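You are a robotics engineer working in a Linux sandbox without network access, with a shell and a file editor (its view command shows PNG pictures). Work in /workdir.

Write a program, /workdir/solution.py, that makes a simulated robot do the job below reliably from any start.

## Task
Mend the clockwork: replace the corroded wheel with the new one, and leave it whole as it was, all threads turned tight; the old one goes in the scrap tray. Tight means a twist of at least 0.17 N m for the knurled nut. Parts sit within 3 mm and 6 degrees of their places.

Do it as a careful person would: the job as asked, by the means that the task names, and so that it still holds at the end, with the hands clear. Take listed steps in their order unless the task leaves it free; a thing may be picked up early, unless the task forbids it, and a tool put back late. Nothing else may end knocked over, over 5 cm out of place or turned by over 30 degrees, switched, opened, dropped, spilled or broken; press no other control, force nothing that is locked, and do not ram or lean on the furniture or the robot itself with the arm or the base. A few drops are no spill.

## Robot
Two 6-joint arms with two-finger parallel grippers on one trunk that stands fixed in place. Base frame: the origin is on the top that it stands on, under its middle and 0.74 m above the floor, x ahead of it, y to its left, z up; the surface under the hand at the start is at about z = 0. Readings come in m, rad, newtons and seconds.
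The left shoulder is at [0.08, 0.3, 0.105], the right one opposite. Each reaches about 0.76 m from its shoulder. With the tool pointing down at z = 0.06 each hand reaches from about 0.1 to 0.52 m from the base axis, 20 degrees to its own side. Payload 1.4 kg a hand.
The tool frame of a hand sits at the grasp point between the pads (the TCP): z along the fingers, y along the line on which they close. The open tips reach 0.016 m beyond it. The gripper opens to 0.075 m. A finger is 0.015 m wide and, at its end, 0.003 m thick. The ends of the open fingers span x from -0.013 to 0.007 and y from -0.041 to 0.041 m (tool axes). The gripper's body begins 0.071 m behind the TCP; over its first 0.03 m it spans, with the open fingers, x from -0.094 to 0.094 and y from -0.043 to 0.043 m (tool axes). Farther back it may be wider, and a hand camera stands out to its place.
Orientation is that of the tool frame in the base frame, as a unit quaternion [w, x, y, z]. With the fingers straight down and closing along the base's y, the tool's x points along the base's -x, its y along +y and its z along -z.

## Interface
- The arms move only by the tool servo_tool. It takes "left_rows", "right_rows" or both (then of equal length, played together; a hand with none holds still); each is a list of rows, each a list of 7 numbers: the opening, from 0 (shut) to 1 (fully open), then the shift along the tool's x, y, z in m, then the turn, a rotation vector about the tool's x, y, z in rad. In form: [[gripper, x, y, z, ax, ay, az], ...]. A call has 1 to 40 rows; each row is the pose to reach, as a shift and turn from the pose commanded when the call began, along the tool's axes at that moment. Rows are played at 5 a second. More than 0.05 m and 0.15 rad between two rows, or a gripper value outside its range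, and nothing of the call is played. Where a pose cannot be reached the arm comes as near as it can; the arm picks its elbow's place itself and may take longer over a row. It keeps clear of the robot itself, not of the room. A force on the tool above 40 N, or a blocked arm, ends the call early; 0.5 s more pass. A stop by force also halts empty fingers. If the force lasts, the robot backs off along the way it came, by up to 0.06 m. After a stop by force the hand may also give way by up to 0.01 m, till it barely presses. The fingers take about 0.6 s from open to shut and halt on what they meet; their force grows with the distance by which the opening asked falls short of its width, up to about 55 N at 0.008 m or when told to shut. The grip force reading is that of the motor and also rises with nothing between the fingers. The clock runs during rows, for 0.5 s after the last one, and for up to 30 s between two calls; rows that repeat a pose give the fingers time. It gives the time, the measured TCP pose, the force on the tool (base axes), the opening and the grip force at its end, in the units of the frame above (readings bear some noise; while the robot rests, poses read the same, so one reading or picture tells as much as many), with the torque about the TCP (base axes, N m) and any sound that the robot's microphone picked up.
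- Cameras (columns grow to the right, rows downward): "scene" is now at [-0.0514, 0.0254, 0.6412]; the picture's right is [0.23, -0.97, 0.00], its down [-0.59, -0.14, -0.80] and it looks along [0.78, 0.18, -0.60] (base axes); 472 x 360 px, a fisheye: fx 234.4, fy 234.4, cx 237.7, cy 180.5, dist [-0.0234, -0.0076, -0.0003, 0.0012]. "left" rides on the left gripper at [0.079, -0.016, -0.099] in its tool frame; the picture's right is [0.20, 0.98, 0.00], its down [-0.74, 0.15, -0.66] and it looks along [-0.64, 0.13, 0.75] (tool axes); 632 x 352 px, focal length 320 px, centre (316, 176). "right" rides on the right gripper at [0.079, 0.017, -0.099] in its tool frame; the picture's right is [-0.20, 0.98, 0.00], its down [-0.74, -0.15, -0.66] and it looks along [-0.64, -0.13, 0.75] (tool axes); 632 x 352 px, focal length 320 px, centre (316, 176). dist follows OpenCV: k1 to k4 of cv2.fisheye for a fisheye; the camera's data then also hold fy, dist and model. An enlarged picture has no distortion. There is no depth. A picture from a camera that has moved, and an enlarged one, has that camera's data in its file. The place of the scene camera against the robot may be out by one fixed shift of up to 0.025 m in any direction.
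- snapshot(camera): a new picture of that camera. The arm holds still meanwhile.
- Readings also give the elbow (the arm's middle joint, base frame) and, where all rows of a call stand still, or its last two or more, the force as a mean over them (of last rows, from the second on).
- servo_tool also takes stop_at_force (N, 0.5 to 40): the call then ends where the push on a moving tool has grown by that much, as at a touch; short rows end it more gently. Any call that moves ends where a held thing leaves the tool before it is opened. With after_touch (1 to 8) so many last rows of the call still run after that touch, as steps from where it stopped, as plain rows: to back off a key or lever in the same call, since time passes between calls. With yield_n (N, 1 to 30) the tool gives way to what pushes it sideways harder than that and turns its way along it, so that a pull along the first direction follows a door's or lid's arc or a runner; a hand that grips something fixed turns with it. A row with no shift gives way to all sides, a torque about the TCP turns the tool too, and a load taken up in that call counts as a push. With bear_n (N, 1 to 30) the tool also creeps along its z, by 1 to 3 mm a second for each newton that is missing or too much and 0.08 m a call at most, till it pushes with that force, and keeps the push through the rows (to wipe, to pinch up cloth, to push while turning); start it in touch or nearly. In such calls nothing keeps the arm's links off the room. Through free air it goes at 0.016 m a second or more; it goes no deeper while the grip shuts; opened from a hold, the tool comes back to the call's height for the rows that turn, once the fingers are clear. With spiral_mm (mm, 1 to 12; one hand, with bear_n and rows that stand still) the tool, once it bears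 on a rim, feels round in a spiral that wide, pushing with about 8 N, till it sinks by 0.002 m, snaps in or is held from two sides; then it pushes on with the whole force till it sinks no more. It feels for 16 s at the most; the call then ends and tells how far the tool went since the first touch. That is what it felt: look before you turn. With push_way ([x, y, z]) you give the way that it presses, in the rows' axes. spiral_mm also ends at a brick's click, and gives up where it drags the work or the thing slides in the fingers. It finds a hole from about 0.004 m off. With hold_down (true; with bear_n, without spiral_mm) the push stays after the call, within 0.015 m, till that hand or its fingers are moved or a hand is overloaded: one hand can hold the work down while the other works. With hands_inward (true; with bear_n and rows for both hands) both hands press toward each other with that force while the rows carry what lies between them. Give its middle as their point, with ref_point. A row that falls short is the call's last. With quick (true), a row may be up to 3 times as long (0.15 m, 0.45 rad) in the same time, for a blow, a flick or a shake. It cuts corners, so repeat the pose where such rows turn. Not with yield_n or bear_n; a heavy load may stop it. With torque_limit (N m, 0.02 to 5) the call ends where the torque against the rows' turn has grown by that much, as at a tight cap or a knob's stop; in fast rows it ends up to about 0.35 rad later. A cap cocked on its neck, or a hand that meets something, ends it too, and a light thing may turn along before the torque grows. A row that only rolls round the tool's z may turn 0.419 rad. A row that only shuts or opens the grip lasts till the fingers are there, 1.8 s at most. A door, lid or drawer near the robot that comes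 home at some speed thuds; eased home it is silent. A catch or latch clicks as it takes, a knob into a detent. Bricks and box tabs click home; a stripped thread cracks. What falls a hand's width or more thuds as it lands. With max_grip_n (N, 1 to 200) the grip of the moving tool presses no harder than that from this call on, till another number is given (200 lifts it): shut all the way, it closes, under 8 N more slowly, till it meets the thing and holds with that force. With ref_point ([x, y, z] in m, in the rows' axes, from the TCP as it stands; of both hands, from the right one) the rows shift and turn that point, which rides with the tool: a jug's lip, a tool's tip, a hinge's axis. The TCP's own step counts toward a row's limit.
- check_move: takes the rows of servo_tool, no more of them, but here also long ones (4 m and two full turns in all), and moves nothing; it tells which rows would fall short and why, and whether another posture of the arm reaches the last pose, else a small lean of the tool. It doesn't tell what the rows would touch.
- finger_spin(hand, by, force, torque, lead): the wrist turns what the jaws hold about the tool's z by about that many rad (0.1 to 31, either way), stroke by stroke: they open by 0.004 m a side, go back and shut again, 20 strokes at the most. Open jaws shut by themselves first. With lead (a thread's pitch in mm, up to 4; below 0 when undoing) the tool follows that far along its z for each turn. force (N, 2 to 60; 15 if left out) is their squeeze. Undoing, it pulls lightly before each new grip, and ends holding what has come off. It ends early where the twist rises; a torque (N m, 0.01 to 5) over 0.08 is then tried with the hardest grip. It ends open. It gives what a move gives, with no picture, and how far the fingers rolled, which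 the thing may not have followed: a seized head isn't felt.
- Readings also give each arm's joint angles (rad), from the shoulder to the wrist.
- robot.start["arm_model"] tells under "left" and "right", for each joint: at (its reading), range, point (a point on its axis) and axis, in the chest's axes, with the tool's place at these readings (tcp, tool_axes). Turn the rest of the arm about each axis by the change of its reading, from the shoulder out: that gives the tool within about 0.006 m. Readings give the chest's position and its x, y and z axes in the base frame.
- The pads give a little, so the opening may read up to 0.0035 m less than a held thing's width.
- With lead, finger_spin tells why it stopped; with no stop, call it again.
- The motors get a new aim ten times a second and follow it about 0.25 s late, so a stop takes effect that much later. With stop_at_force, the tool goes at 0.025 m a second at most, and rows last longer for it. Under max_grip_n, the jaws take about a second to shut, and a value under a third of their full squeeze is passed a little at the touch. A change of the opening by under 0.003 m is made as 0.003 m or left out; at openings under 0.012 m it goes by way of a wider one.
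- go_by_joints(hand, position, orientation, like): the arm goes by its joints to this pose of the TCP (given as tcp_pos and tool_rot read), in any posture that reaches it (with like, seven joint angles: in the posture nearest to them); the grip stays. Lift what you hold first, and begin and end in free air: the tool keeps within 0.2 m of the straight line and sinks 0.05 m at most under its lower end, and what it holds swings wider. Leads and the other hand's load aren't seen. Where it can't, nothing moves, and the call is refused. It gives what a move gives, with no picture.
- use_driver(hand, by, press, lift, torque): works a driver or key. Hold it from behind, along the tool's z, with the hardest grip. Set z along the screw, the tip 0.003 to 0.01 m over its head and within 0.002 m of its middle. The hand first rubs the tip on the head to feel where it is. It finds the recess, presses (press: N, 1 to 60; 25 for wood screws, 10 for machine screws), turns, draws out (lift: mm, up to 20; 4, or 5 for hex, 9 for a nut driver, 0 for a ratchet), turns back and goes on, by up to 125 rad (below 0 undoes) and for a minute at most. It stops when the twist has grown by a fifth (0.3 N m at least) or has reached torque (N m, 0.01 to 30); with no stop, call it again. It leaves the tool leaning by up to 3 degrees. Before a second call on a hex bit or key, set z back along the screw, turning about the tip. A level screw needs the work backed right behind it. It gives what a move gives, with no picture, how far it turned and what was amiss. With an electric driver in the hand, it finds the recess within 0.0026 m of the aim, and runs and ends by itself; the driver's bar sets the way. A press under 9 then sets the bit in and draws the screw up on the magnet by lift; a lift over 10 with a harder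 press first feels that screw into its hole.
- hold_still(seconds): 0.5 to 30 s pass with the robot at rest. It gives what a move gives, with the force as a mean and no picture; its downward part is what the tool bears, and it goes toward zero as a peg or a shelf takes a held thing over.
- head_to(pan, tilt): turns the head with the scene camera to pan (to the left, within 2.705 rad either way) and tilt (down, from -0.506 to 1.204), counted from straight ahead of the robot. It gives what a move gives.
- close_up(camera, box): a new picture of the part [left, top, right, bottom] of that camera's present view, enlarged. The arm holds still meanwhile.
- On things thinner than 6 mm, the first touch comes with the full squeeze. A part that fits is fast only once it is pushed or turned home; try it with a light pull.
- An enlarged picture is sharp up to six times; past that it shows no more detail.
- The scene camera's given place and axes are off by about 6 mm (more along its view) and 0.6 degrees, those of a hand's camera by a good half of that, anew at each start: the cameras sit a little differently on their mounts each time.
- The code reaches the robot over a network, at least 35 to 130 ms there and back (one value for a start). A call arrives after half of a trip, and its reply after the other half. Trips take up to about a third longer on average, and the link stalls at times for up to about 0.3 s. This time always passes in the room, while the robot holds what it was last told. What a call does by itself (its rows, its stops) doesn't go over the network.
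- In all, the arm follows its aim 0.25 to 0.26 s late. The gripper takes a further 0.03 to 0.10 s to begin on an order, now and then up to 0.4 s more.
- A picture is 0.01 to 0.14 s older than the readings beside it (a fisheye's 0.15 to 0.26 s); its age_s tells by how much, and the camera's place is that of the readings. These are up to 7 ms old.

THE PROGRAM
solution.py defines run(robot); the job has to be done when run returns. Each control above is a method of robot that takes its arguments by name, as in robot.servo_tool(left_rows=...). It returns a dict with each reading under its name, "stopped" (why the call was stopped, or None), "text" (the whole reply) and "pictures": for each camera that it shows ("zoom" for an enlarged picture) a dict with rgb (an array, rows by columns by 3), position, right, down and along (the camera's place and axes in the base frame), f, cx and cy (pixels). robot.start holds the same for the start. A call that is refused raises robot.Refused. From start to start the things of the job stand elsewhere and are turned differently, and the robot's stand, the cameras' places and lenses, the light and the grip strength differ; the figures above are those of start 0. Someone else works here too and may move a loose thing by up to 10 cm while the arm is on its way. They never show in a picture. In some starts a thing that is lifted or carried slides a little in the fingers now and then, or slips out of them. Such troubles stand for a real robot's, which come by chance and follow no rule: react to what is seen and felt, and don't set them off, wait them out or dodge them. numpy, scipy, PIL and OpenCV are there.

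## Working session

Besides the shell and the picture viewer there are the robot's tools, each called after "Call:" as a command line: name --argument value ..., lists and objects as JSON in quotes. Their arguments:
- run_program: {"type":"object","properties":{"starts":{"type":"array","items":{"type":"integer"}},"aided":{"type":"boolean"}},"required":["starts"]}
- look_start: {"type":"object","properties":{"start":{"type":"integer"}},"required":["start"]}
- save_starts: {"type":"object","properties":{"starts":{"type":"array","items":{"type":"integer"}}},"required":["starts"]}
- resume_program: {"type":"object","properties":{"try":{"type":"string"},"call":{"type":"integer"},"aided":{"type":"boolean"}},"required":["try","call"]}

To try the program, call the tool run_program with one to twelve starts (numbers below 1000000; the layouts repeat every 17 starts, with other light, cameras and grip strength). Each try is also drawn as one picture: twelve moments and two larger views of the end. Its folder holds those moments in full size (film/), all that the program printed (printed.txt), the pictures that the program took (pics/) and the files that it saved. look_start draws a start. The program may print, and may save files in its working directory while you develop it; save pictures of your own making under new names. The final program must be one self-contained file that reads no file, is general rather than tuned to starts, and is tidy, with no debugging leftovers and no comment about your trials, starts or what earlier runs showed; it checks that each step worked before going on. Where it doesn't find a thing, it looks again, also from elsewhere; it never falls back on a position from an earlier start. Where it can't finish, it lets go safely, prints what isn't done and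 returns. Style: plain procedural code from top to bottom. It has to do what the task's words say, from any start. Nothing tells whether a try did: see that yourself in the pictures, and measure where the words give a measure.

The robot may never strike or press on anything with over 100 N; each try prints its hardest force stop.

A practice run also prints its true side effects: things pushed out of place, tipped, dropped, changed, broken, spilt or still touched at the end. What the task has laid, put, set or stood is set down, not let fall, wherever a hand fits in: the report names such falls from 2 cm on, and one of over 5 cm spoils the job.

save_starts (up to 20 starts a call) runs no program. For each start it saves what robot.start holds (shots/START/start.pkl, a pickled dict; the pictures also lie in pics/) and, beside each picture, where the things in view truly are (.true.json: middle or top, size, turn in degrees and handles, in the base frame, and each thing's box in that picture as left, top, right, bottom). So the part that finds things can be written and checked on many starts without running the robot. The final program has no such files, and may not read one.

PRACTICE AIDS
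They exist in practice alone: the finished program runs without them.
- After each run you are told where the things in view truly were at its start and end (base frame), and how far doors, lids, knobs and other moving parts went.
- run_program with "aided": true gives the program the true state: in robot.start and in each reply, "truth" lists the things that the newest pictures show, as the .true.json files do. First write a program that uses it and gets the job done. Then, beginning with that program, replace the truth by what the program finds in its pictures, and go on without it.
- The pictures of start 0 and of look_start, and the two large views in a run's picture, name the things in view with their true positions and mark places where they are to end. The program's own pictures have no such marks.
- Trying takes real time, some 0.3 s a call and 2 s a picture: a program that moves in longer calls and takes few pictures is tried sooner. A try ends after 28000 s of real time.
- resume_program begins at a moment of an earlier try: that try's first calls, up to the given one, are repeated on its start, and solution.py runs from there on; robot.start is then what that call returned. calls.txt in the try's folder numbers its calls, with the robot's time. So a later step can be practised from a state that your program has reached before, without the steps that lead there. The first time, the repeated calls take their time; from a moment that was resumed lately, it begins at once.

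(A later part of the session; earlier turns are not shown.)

View /workdir/pics/m.png

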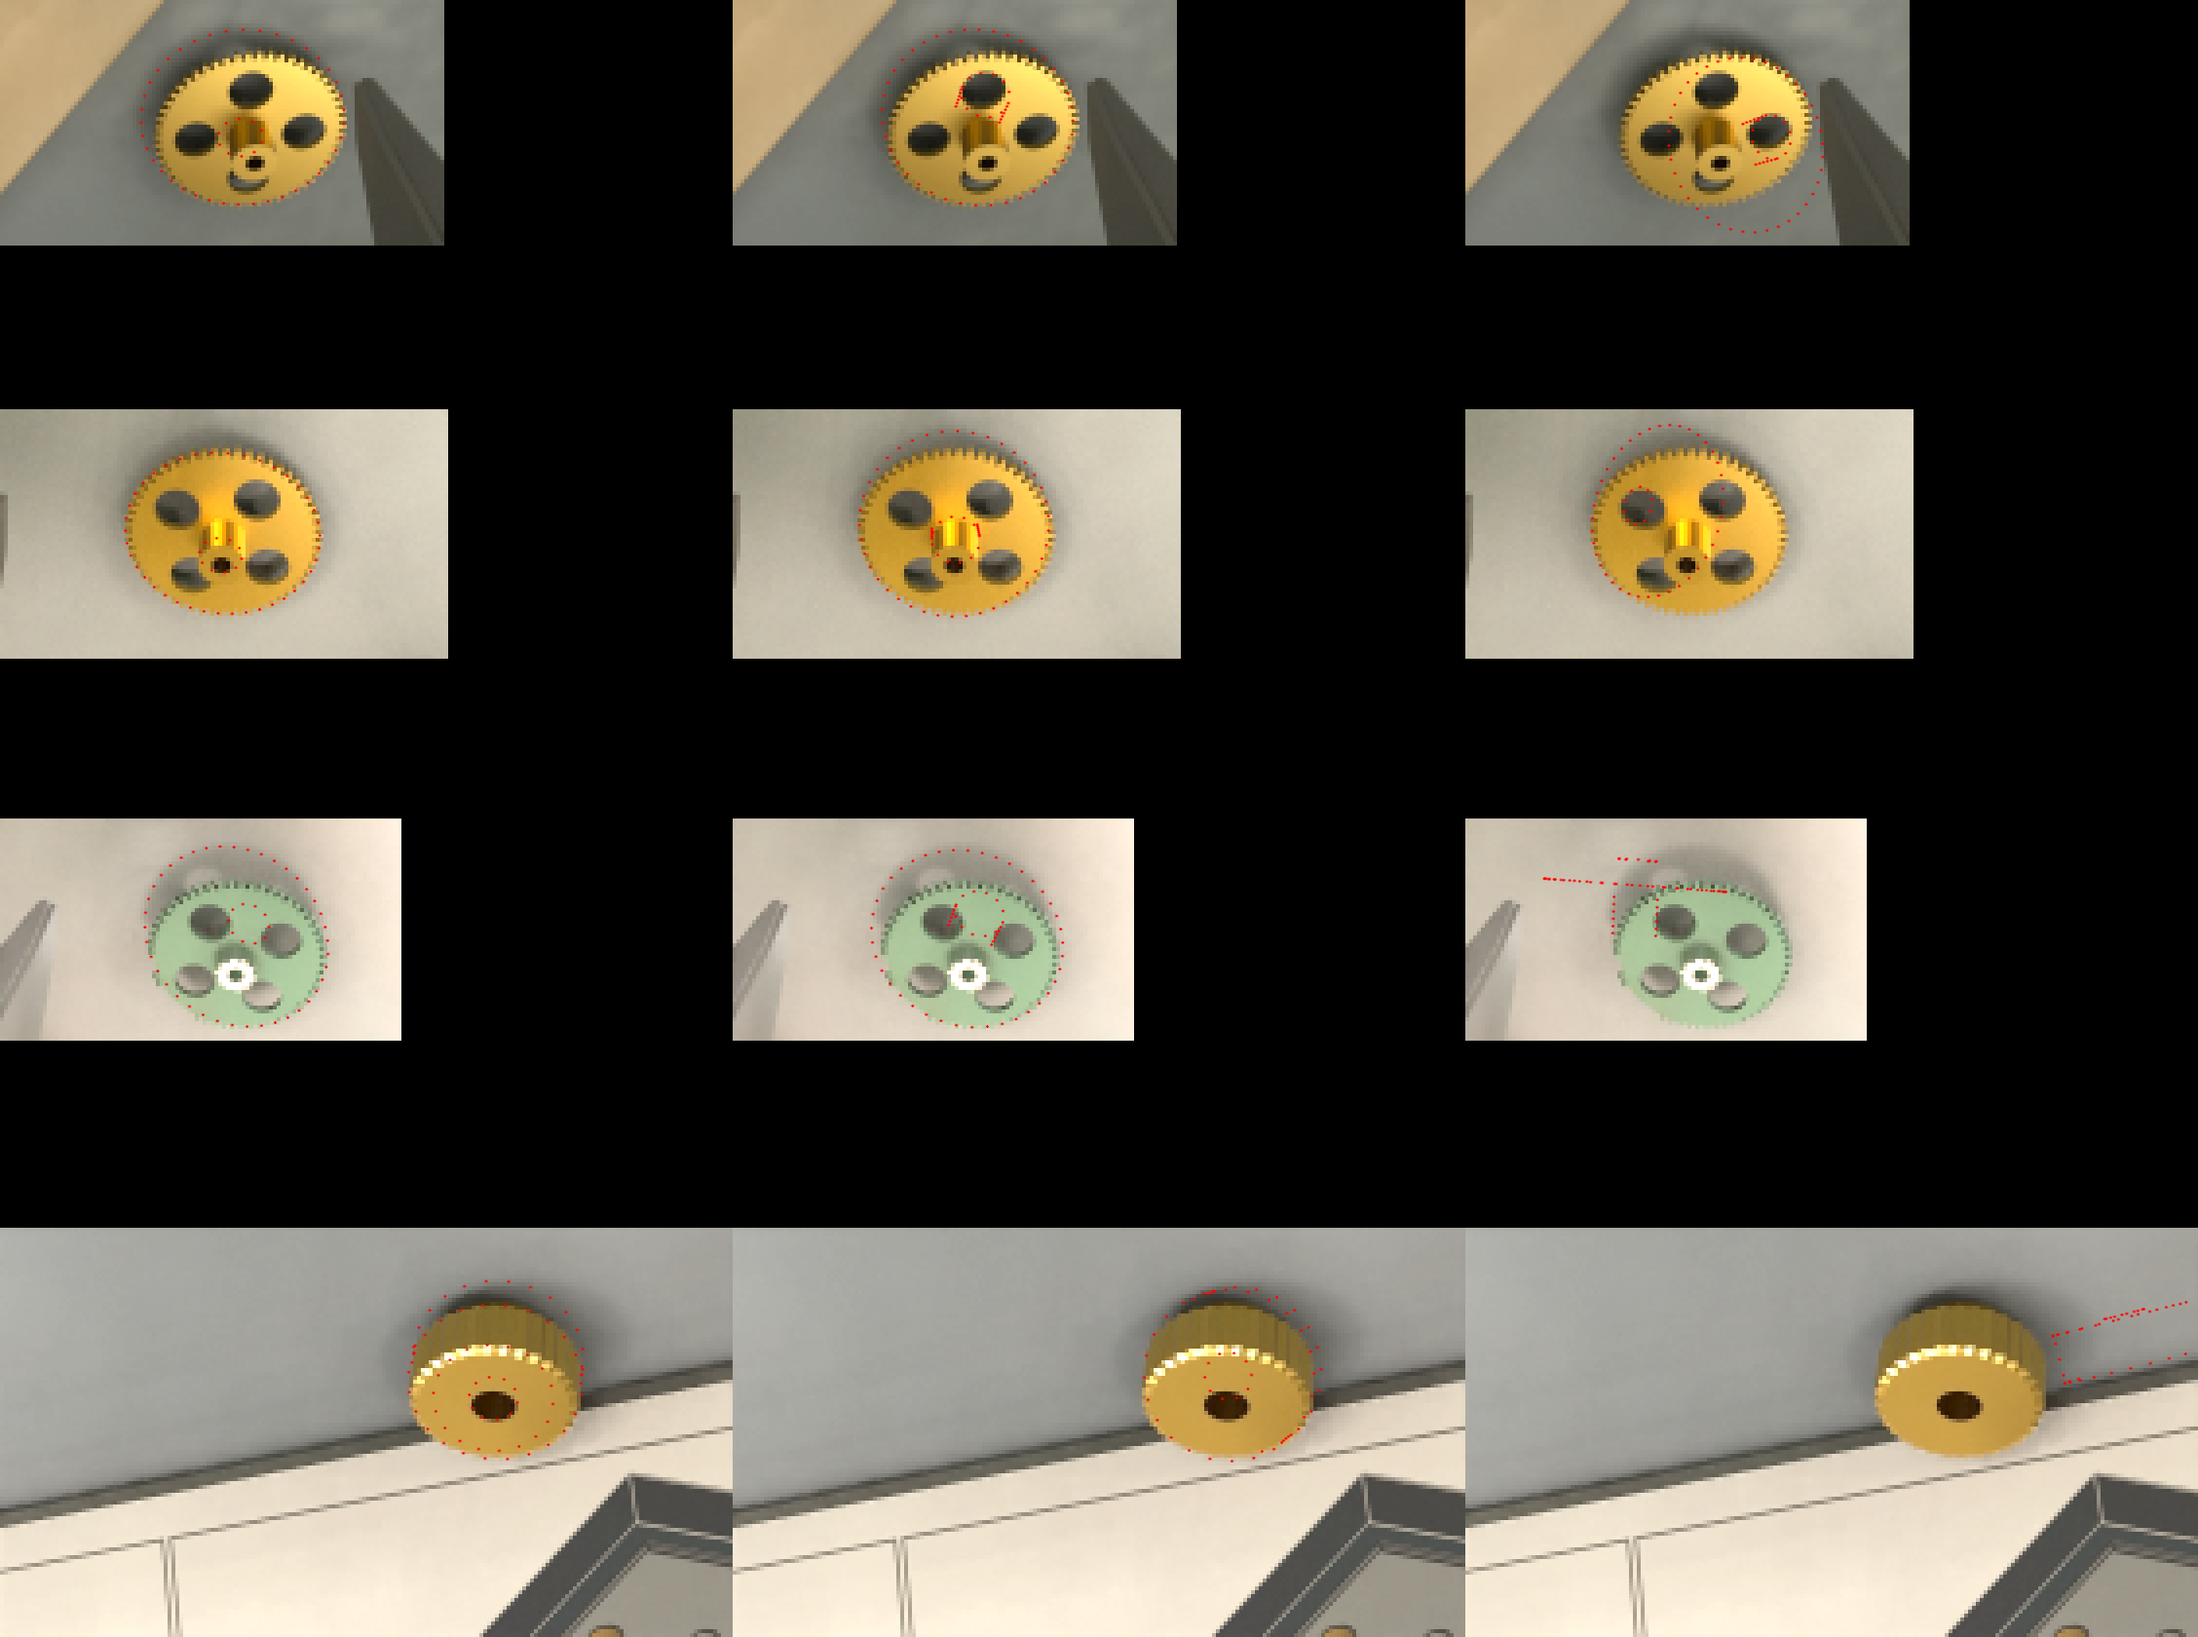

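```bash
cd /workdir; ls; ls dev; wc -l dev/*.py
```

```text
__pycache__
dev
dev_old1
dev_old2
pics
runs
shots
solution.py
start0
T005.pkl
arm.py
ba0.py
ba1.py
ba2.py
ba3.py
base.py
dbg.py
e1.py
e10.py
e11.py
e12.py
e13.py
e14.py
e2.py
e3.py
e4.py
e5.py
e6.py
e7.py
e8.py
e9.py
ed.py
err.py
err2.py
fing.py
fit.py
full.py
job.py
kin.py
mk
mont.py
ph.py
plan.py
scene.py
shapes.py
t_d.py
t_diff.py
t_false.py
t_hand.py
t_nut.py
t_nut2.py
t_nut3.py
t_nut4.py
t_nut5.py
t_plan.py
t_reach.py
t_scene.py
t_set.py
t_spot.py
t_top.py
t_under.py
util.py
vis.py
   314 dev/arm.py
    21 dev/ba0.py
    45 dev/ba1.py
    51 dev/ba2.py
    69 dev/ba3.py
    40 dev/base.py
    73 dev/dbg.py
    31 dev/e1.py
    69 dev/e10.py
    18 dev/e11.py
    43 dev/e12.py
    38 dev/e13.py
    51 dev/e14.py
    34 dev/e2.py
    23 dev/e3.py
    22 dev/e4.py
    26 dev/e5.py
    30 dev/e6.py
    36 dev/e7.py
    18 dev/e8.py
    23 dev/e9.py
     8 dev/ed.py
     8 dev/err.py
    27 dev/err2.py
    57 dev/fing.py
    84 dev/fit.py
    14 dev/full.py
   647 dev/job.py
    34 dev/kin.py
    11 dev/mont.py
    25 dev/ph.py
   294 dev/plan.py
   128 dev/scene.py
    97 dev/shapes.py
    14 dev/t_d.py
    25 dev/t_diff.py
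    12 dev/t_false.py
    13 dev/t_hand.py
    15 dev/t_nut.py
    36 dev/t_nut2.py
     6 dev/t_nut3.py
    15 dev/t_nut4.py
    20 dev/t_nut5.py
    25 dev/t_plan.py
    14 dev/t_reach.py
    21 dev/t_scene.py
    14 dev/t_set.py
    24 dev/t_spot.py
     9 dev/t_top.py
    15 dev/t_under.py
    14 dev/util.py
   169 dev/vis.py
  2970 total
```

```bash
cd /workdir/dev; cat vis.py fit.py shapes.py
```

```text
from itertools import islice, product

import cv2
import numpy as np
from scipy.spatial.transform import Rotation


def frame(p=(0, 0, 0), R=None):
    T = np.eye(4)
    T[:3, 3] = p
    if R is not None:
        T[:3, :3] = R
    return T


def rot(v):
    return cv2.Rodrigues(np.asarray(v, float))[0]


def rotvec(R):
    return Rotation.from_matrix(R).as_rotvec()


def flat(x, y, z, yaw=0.0):
    return frame((x, y, z), rot((0, 0, yaw)))


def inv(T):
    return frame(-T[:3, :3].T @ T[:3, 3], T[:3, :3].T)


def apply(T, P):
    return np.asarray(P, float) @ T[:3, :3].T + T[:3, 3]


def unit(v):
    return v / np.maximum(np.linalg.norm(v, axis=-1, keepdims=True), 1e-12)


def tipping(a, b):
    """The least rotation that takes the direction a to the direction b."""
    return rot(unit(np.cross(a, b)) * np.arccos(np.clip(np.dot(a, b), -1, 1)))


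def ring(r, z, x=0.0, y=0.0, n=40):
    a = (np.arange(n) + 0.5) * 2 * np.pi / n
    c, s, o = np.cos(a), np.sin(a), np.zeros(n)
    return np.c_[x + r * c, y + r * s, o + z, -s, c, o]


def line(a, b, n):
    a, b = np.array(a, float), np.array(b, float)
    t = (np.arange(n)[:, None] + 0.5) / n
    return np.c_[a + t * (b - a), np.tile(unit(b - a), (n, 1))]


def oblong(hx, hy, z, nx, ny):
    return np.vstack([line((-hx, s * hy, z), (hx, s * hy, z), nx) for s in (-1, 1)]
                     + [line((s * hx, -hy, z), (s * hx, hy, z), ny) for s in (-1, 1)])


def zigzag(r0, r1, z, count):
    a = np.arange(2 * count + 1) * np.pi / count
    r = np.resize((r0, r1), len(a))
    corners = np.c_[r * np.cos(a), r * np.sin(a), np.full(len(a), z)]
    return np.vstack([line(p, q, 2) for p, q in zip(corners, corners[1:])])


def surface(cyls, boxes):
    """Points on these solids."""
    rings = [ring(k * r, z, x, y, int(6 + 800 * k * r)) for x, y, r, z0, z1, _ in cyls for k in (1, 0.6)
             for z in np.linspace(z0, z1, int(2 + (z1 - z0) / 0.015))]
    return np.vstack([np.zeros((0, 6))] + rings + [oblong(hx, hy, z, 30, 4) for hx, hy, *heights in boxes for z in heights])[:, :3]


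def outline(shape, eye):
    """Edge points with tangents of a shape, with the flanks of its cylinders as seen from eye."""
    E = [shape["edges"] if eye[2] > 0.01 else shape["under"]]
    for x, y, r, z0, z1, n in shape["cyls"]:
        d = eye[:2] - (x, y)
        if n:
            for s in (-1, 1):
                a = np.arctan2(d[1], d[0]) + s * np.arccos(min(1.0, r / np.hypot(*d)))
                q = (x + r * np.cos(a), y + r * np.sin(a))
                E.append(line((*q, z0), (*q, z1), n))
    return np.vstack(E)


def hidden(P, eye, shape, grow):
    """Which of the points P the solids of a shape, grown by that much, hide from eye."""
    D = eye - P
    D[np.abs(D) < 1e-9] = 1e-9
    out = np.zeros(len(P), bool)
    for x, y, r, z0, z1, _ in shape["cyls"]:
        ta, tb = (z0 - grow - P[:, 2]) / D[:, 2], (z1 + grow - P[:, 2]) / D[:, 2]
        q = P[:, :2] - (x, y)
        a, b = (D[:, :2] ** 2).sum(1), (q * D[:, :2]).sum(1)
        disc = b * b - a * ((q * q).sum(1) - (r + grow) ** 2)
        w = np.sqrt(np.maximum(disc, 0))
        lo = np.maximum(np.maximum(np.minimum(ta, tb), (-b - w) / a), 0)
        hi = np.minimum(np.minimum(np.maximum(ta, tb), (-b + w) / a), 1)
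        out |= (disc > 0) & (lo < hi)
    for hx, hy, z0, z1 in shape["boxes"]:
        ta = (np.array([-hx, -hy, z0]) - grow - P) / D
        tb = (np.array([hx, hy, z1]) + grow - P) / D
        out |= np.maximum(np.minimum(ta, tb).max(1), 0) < np.minimum(np.maximum(ta, tb).min(1), 1)
    return out


def gradients(rgb, blur):
    img = cv2.GaussianBlur(np.log(rgb.astype(np.float32) + 40), (0, 0), blur)
    gx, gy = cv2.Sobel(img, cv2.CV_32F, 1, 0) / 8, cv2.Sobel(img, cv2.CV_32F, 0, 1) / 8
    return np.dstack([(gx * gx).sum(2), (gx * gy).sum(2), (gy * gy).sum(2)])


def view_of(pic):
    """A picture with its camera's pose and its colour gradients."""
    grad = gradients(pic["rgb"], 1.0)
    R = Rotation.from_matrix(np.array([pic["right"], pic["down"], pic["along"]]).T).as_matrix()
    return {"rgb": pic["rgb"], "grad": grad, "f": pic["f"], "c": np.array([pic["cx"], pic["cy"]]) - 0.5,
            "grain": max(np.sqrt(np.percentile(grad[..., 0] + grad[..., 2], 40)), 0.003),
            "pose": frame(pic["position"], R), "free": np.ones(grad.shape[:2], np.uint8)}


def shrunk_view(view, scale):
    rgb = cv2.resize(view["rgb"], None, fx=scale, fy=scale, interpolation=cv2.INTER_AREA)
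    return {**view, "rgb": rgb, "grad": gradients(rgb, 0.8), "f": view["f"] * scale, "c": (view["c"] + 0.5) * scale - 0.5,
            "free": cv2.resize(view["free"], rgb.shape[1::-1], interpolation=cv2.INTER_NEAREST), "grain": 0.01}


def pixels(view, Q):
    return Q[..., :2] / np.maximum(Q[..., 2:], 1e-3) * view["f"] + view["c"]


def in_sight(view, E, T, blockers):
    """Mask of the edge points E (frame T in the camera) that lie in the picture and are not hidden."""
    Q = apply(T, E[:, :3])
    u = np.round(pixels(view, Q)).astype(int)
    h, w = view["free"].shape
    ok = (Q[:, 2] > 0.02) & (u[:, 0] > 2) & (u[:, 0] < w - 3) & (u[:, 1] > 2) & (u[:, 1] < h - 3)
    ok[ok] = view["free"][u[ok, 1], u[ok, 0]] > 0
    for shape, B, grow in blockers:
        Bi = inv(B)
        ok[ok] = ~hidden(apply(Bi, Q[ok]), Bi[:3, 3], shape, grow)
    return ok


def normals(view, E, T):
    Q = apply(T, E[:, :3])
    u = pixels(view, Q)
    t = unit(pixels(view, Q + 1e-4 * E[:, 3:] @ T[:3, :3].T) - u)
    return Q, u, np.c_[-t[:, 1], t[:, 0]]


def edge_peaks(view, u, n, reach):
    """Offsets and strengths of the picture's edges along the normals n through the pixels u."""
    s = np.arange(-reach - 1, reach + 2, dtype=np.float32)
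    at = (u[:, None] + s[None, :, None] * n[:, None]).astype(np.float32)
    g = cv2.remap(view["grad"], at[..., 0], at[..., 1], cv2.INTER_LINEAR)
    free = cv2.remap(view["free"], at[..., 0], at[..., 1], cv2.INTER_NEAREST)
    nx, ny = n[:, :1], n[:, 1:]
    across = np.maximum(g[..., 0] * nx * nx + 2 * g[..., 1] * nx * ny + g[..., 2] * ny * ny, 1e-12)
    aligned = np.clip((across / (g[..., 0] + g[..., 2] + 1e-12) - 0.7) / 0.2, 0, 1)
    m = np.sqrt(across)
    a, b, c = m[:, :-2], m[:, 1:-1], m[:, 2:]
    peak = (b > a) & (b >= c) & (free[:, 1:-1] > 0)
    offset = s[1:-1] + np.clip(0.5 * (a - c) / np.minimum(a - 2 * b + c, -1e-9), -0.5, 0.5)
    q = (b / (3 * view["grain"])) ** 3
    return offset, peak * aligned[:, 1:-1] * q / (1 + q)


def twist(d):
    return frame(d[:3], rot(d[3:]))


def untwist(T):
    return np.r_[T[:3, 3], rotvec(T[:3, :3])]


def spread(shift, turn):
    """Covariance of a pose from the standard deviations of its shift (m) and its turn (degrees)."""
    return np.diag(np.r_[np.ones(3) * shift, np.radians(np.ones(3) * turn)] ** 2)


def along_ray(T, shift, C):
    """The covariance C of the pose T in a camera's frame, widened by a shift along the line of sight."""
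    ray = np.r_[unit(inv(T)[:3, 3]), 0, 0, 0]
    return C + shift ** 2 * np.outer(ray, ray)


def seen_edges(view, parts, T, others):
    """Visible edge points, in the frame T, of the parts (shape, pose in T); others (shape, pose) only hide."""
    eye = inv(T)[:3, 3]
    E = []
    for part, B in parts:
        e = outline(part, apply(inv(B), eye))
        E.append(np.c_[apply(B, e[:, :3]), e[:, 3:] @ B[:3, :3].T])
    E = np.vstack(E)
    blockers = [(part, T @ B, -0.0003) for part, B in parts] + [(part, B, 0.0005) for part, B in others]
    return E[in_sight(view, E, T, blockers)]


def settle(view, E, T0, C, d, blurs):
    """Draw the edges E, at T0 twisted by d, onto the picture's edges. C is the prior covariance of d."""
    Ci = np.linalg.inv(C)
    for blur in blurs:
        T = T0 @ twist(d)
        Q, u, n = normals(view, E, T)
        offset, strength = edge_peaks(view, u, n, int(2.5 * blur + 2))
        g = view["f"] / Q[:, 2:] * np.c_[n, -(n * Q[:, :2]).sum(1, keepdims=True) / Q[:, 2:]] @ T0[:3, :3]
        J = np.c_[g, np.cross(E[:, :3] @ rot(d[3:]).T, g)]
        step = np.zeros(6)
        for _ in range(4):
            w = strength * np.exp(-0.5 * ((offset - (J @ step)[:, None]) / blur) ** 2)
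            total = w.sum(1)
            y = (w * offset).sum(1) / (total + 1e-9)
            JW = J.T * (total / (total + 0.3) / (2 * blur) ** 2)
            H = JW @ J + Ci
            step = np.linalg.solve(H, JW @ y - Ci @ d)
        d = d + step
    hits = (strength * np.exp(-0.5 * ((offset - (J @ step)[:, None]) / max(blur, 1.0)) ** 2)).max(1)
    return d, np.linalg.inv(H), hits


def fit(view, parts, T0, C, others=(), tries=8, turns=(0.0,)):
    """Best pose in the camera's frame of a group of parts that is expected at T0 with covariance C."""
    rng = np.random.default_rng(1)
    root = np.linalg.cholesky(C)
    fine = 1.0 if view["f"] < 700 else 1.5
    best = {"pose": T0, "cov": C, "score": 0.0, "even": 0.0, "count": 0, "merit": -np.inf}
    for turn in turns:
        Tk = T0 @ flat(0, 0, 0, turn)
        turned = np.kron(np.eye(2), rot((0, 0, -turn)))
        Ck = turned @ C @ turned.T
        E = seen_edges(view, parts, Tk, others)
        if len(E) < 12:
            continue
        u = pixels(view, apply(Tk, E[:, :3]))
        starts = [np.zeros(6)] + [turned @ root @ rng.normal(size=6) for _ in range(max(tries - 1, 6))]
        wander = np.mean([np.abs(pixels(view, apply(Tk @ twist(d), E[:, :3])) - u).mean() for d in starts[1:]])
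        ladder = [b * fine for b in (8, 6, 4, 3, 2, 1.4) if b * fine < 1.5 * wander] + [fine]
        for k, d in enumerate(starts[:tries]):
            d = settle(view, E[::2] if len(E) > 200 else E, Tk, Ck, d, ladder[min(k % 3, len(ladder) - 1):])[0]
            E1 = seen_edges(view, parts, Tk @ twist(d), others)
            if len(E1) < 12:
                continue
            d, cov, hits = settle(view, E1, Tk, Ck, d, [fine, 0.7 * fine])
            merit = hits.sum() / (len(hits) + 10) - 0.002 * d @ np.linalg.solve(Ck, d) - 0.03 * (turn == np.pi)
            if merit > best["merit"]:
                n = normals(view, E1, Tk @ twist(d))[2]
                even = np.linalg.eigvals(np.linalg.solve(n.T @ n + 2 * np.eye(2), n.T * hits @ n)).real.min()
                best = {"pose": Tk @ twist(d), "cov": cov, "score": hits.mean(), "even": even, "count": len(hits), "merit": merit}
    return best


# ---------------------------------------------------------------- the parts (metres, each in its own frame)

SEAT = {"barrel": (-0.040, 0.012, 0.032), "old wheel": (-0.009, -0.0121, 0.039), "new wheel": (-0.009, -0.0121, 0.039),
        "third wheel": (0.0234, 0.0062, 0.046), "escape wheel": (0.0532, -0.0093, 0.053), "bridge": (0.0, 0.0, 0.082),
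        "first nut": (-0.088, 0.0, 0.085), "second nut": (0.088, 0.0, 0.085)}
NUTS = ("first nut", "second nut")
PITCH, THREAD = 0.001, 0.0068
POSTS = [SEAT[name][:2] for name in NUTS]
ARBORS = [SEAT[name] for name in ("new wheel", "third wheel", "escape wheel")]


def shape(edges, cyls=(), boxes=(), under=None, **more):
    """Edges are points with tangents, as seen from above and from under it. The solids are upright cylinders (x, y,
    radius, foot, top, number of points on each flank) and centred boxes (half length, half width, foot, top)."""
    return {"edges": np.vstack(edges), "under": np.vstack(under or edges), "cyls": list(cyls), "boxes": list(boxes),
            "surface": surface(cyls, boxes), **more}


def disc(r, z, teeth, holes, circle=0.0, hole=0.0, saw=False):
    def at(k, depth):
        return (r - depth) * np.cos(2 * np.pi * k / teeth), (r - depth) * np.sin(2 * np.pi * k / teeth), z
    edges = [ring(hole, z, circle * np.cos(a), circle * np.sin(a), int(8 + 2400 * hole))
             for a in np.linspace(0, 2 * np.pi, holes, endpoint=False)]
    for k in range(teeth):
        edges += ([line(at(k + 0.2, 0), at(k + 1, 0.0021), 3)] if saw else
                  [line(at(k + 0.15, 0), at(k + 0.45, 0), 1), line(at(k + 0.6, 0.0021), at(k + 1, 0.0021), 1)])
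    return edges


def wheel(r, teeth, holes, *more):
    hub = [ring(0.007, 0.025, n=24), ring(0.0028, 0.025, n=12)]
    pinion = [ring(0.0062, 0, n=20), ring(0.0027, 0, n=12)]
    cyls = [(0, 0, r - 0.0012, 0.008, 0.011, 0), (0, 0, 0.007, 0.011, 0.025, 6), (0, 0, 0.006, 0, 0.008, 0)]
    return shape(hub + disc(r, 0.011, teeth, holes, *more), cyls, under=pinion + disc(r, 0.008, teeth, holes, *more),
                 plain=shape([hub[0][::2], ring(r - 0.001, 0.011)], cyls, under=[pinion[0][::2], ring(r - 0.001, 0.008)]),
                 search=(1.1, 130, 1, 15), radius=r, width=0.014, pads=(0.0195, 0.0002), pin=0.022,
                 turns=np.arange(0, 2 * np.pi / np.gcd(teeth, holes), 0.13))


def nut():
    top, foot = [ring(0.00335, 0.013, n=20), ring(0.0112, 0.013, n=44)], [ring(0.00335, 0, n=20), ring(0.0083, 0, n=36)]
    knurl = [zigzag(0.01253, 0.01203, z, 32) for z in (0.0045, 0.0124)]
    rims = [ring(0.0122, z, n=24) for z in (0.0045, 0.0124)]
    cyls = [(0, 0, 0.012, 0.0045, 0.0124, 0), (0, 0, 0.0112, 0.0124, 0.013, 0), (0, 0, 0.0083, 0, 0.0045, 0)]
    return shape(top + knurl, cyls, under=foot + knurl,
                 plain=shape(rims + [top[0][::2]], [(*cyls[0][:5], 3)] + cyls[1:], under=rims + [e[::2] for e in foot]),
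                 search=(1.65, 170, 1, 13), radius=0.0125, width=0.025, pads=(0.0095, 0.0045), pin=0.0113, turns=np.arange(4) * np.pi / 64)


def bridge():
    face, back = [ring(0.0252, 0.016, n=60)], [ring(0.0262, 0.003, n=60)]
    hands = ([line((s * 0.001, 0.002, 0.0165), (s * 0.001, 0.018, 0.0165), 8) for s in (-1, 1)]
             + [line((0.002, s * 0.0013, 0.0165), (0.0125, s * 0.0013, 0.0165), 6) for s in (-1, 1)])
    bar = [[oblong(0.0999, 0.0119, z, 50, 8)] + [ring(0.0036, z, x, y, 12) for x, y in POSTS] for z in (0.0028, 0.0)]
    solids = [(0, 0, 0.027, 0.003, 0.0145, 4)], [(0.0999, 0.0119, 0, 0.0028)]
    rims = [ring(0.0268, z, n=32) for z in (0.003, 0.0148)]
    return shape(face + hands + bar[0], *solids, under=back + rims[1:] + bar[1],
                 plain=shape([rims[1][::2], oblong(0.0999, 0.0119, 0.0015, 20, 4)], *solids[:1], under=[rims[0][::2], oblong(0.0999, 0.0119, 0.0015, 20, 4)]),
                 search=(0.8, 22, 36, 8), radius=0.027, width=0.054, pads=(0.0125, 0.0055), pin=0.0143, turns=(0, np.pi))


# Of a part that is handled: plain is its rough outline, the same however it is turned about its axis; width is its
# width between the pads; pads tells how high up they take it from above and from below; pin is how far its pin
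# rises above its seat.
SHAPE = {
    "stand": shape([oblong(0.0999, 0.0499, 0.0267, 60, 30), oblong(0.1101, 0.0598, 0.0215, 30, 16)]
                   + [ring(0.002, 0.0963, x, y, 10) for x, y in POSTS]
                   + [ring(0.0015, z + 0.022, x, y, 8) for x, y, z in ARBORS],
                   [(x, y, 0.0057, 0.027, 0.082, 16) for x, y in POSTS] + [(x, y, 0.003, 0.082, 0.0955, 0) for x, y in POSTS]
                   + [(x, y, 0.0025, z, z + 0.021, 5) for x, y, z in ARBORS]
                   + [(x, y, 0.0046, 0.027, z, 4) for x, y, z in ARBORS]),
    "bridge": bridge(), "first nut": nut(), "second nut": nut(), "barrel": wheel(0.032, 64, 0),
    "old wheel": wheel(0.03, 56, 4, 0.017, 0.0068), "new wheel": wheel(0.03, 56, 4, 0.017, 0.0068),
    "third wheel": wheel(0.026, 48, 5, 0.015, 0.0049), "escape wheel": wheel(0.021, 24, 6, 0.0125, 0.0022, True)}
MIDDLE = frame((0, 0, 0.009))


def finger_edges(width):
    E = []
    for s in (-1, 1):
        def at(x, y, z):
            return x, s * (width / 2 + y), z
        E += [line(at(0.0045, 0.00295, 0.0153), at(0.00495, 0.0074, -0.0113), 16),
              line(at(0.00495, 0.0074, -0.0113), at(0.0051, 0.0172, -0.035), 12),
              line(at(0.0045, 0.0003, 0.016), at(0.0045, 0.0017, 0.016), 4),
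              line(at(0.0035, 0.0, 0.016), at(-0.0081, 0.0, 0.0153), 8),
              line(at(-0.0081, 0.0, 0.0153), at(-0.0382, 0.0011, -0.02), 16)]
    return np.vstack(E)


def finger_hulls(width):
    tip = [(0.005, 0, 0.0165), (0.005, 0.003, 0.016), (-0.0085, 0, 0.016), (-0.0085, 0.003, 0.016)]
    waist = [(0.005, 0, -0.0113), (0.005, 0.0075, -0.0113), (-0.031, 0, -0.0113), (-0.031, 0.0075, -0.0113)]
    root = [(0.007, 0, -0.06), (0.007, 0.03, -0.06), (-0.075, 0, -0.06), (-0.075, 0.03, -0.06)]
    return [(np.array(h) + (0, width / 2, 0)) * (1, s, 1) for h in (tip + waist, waist + root) for s in (-1, 1)]
```

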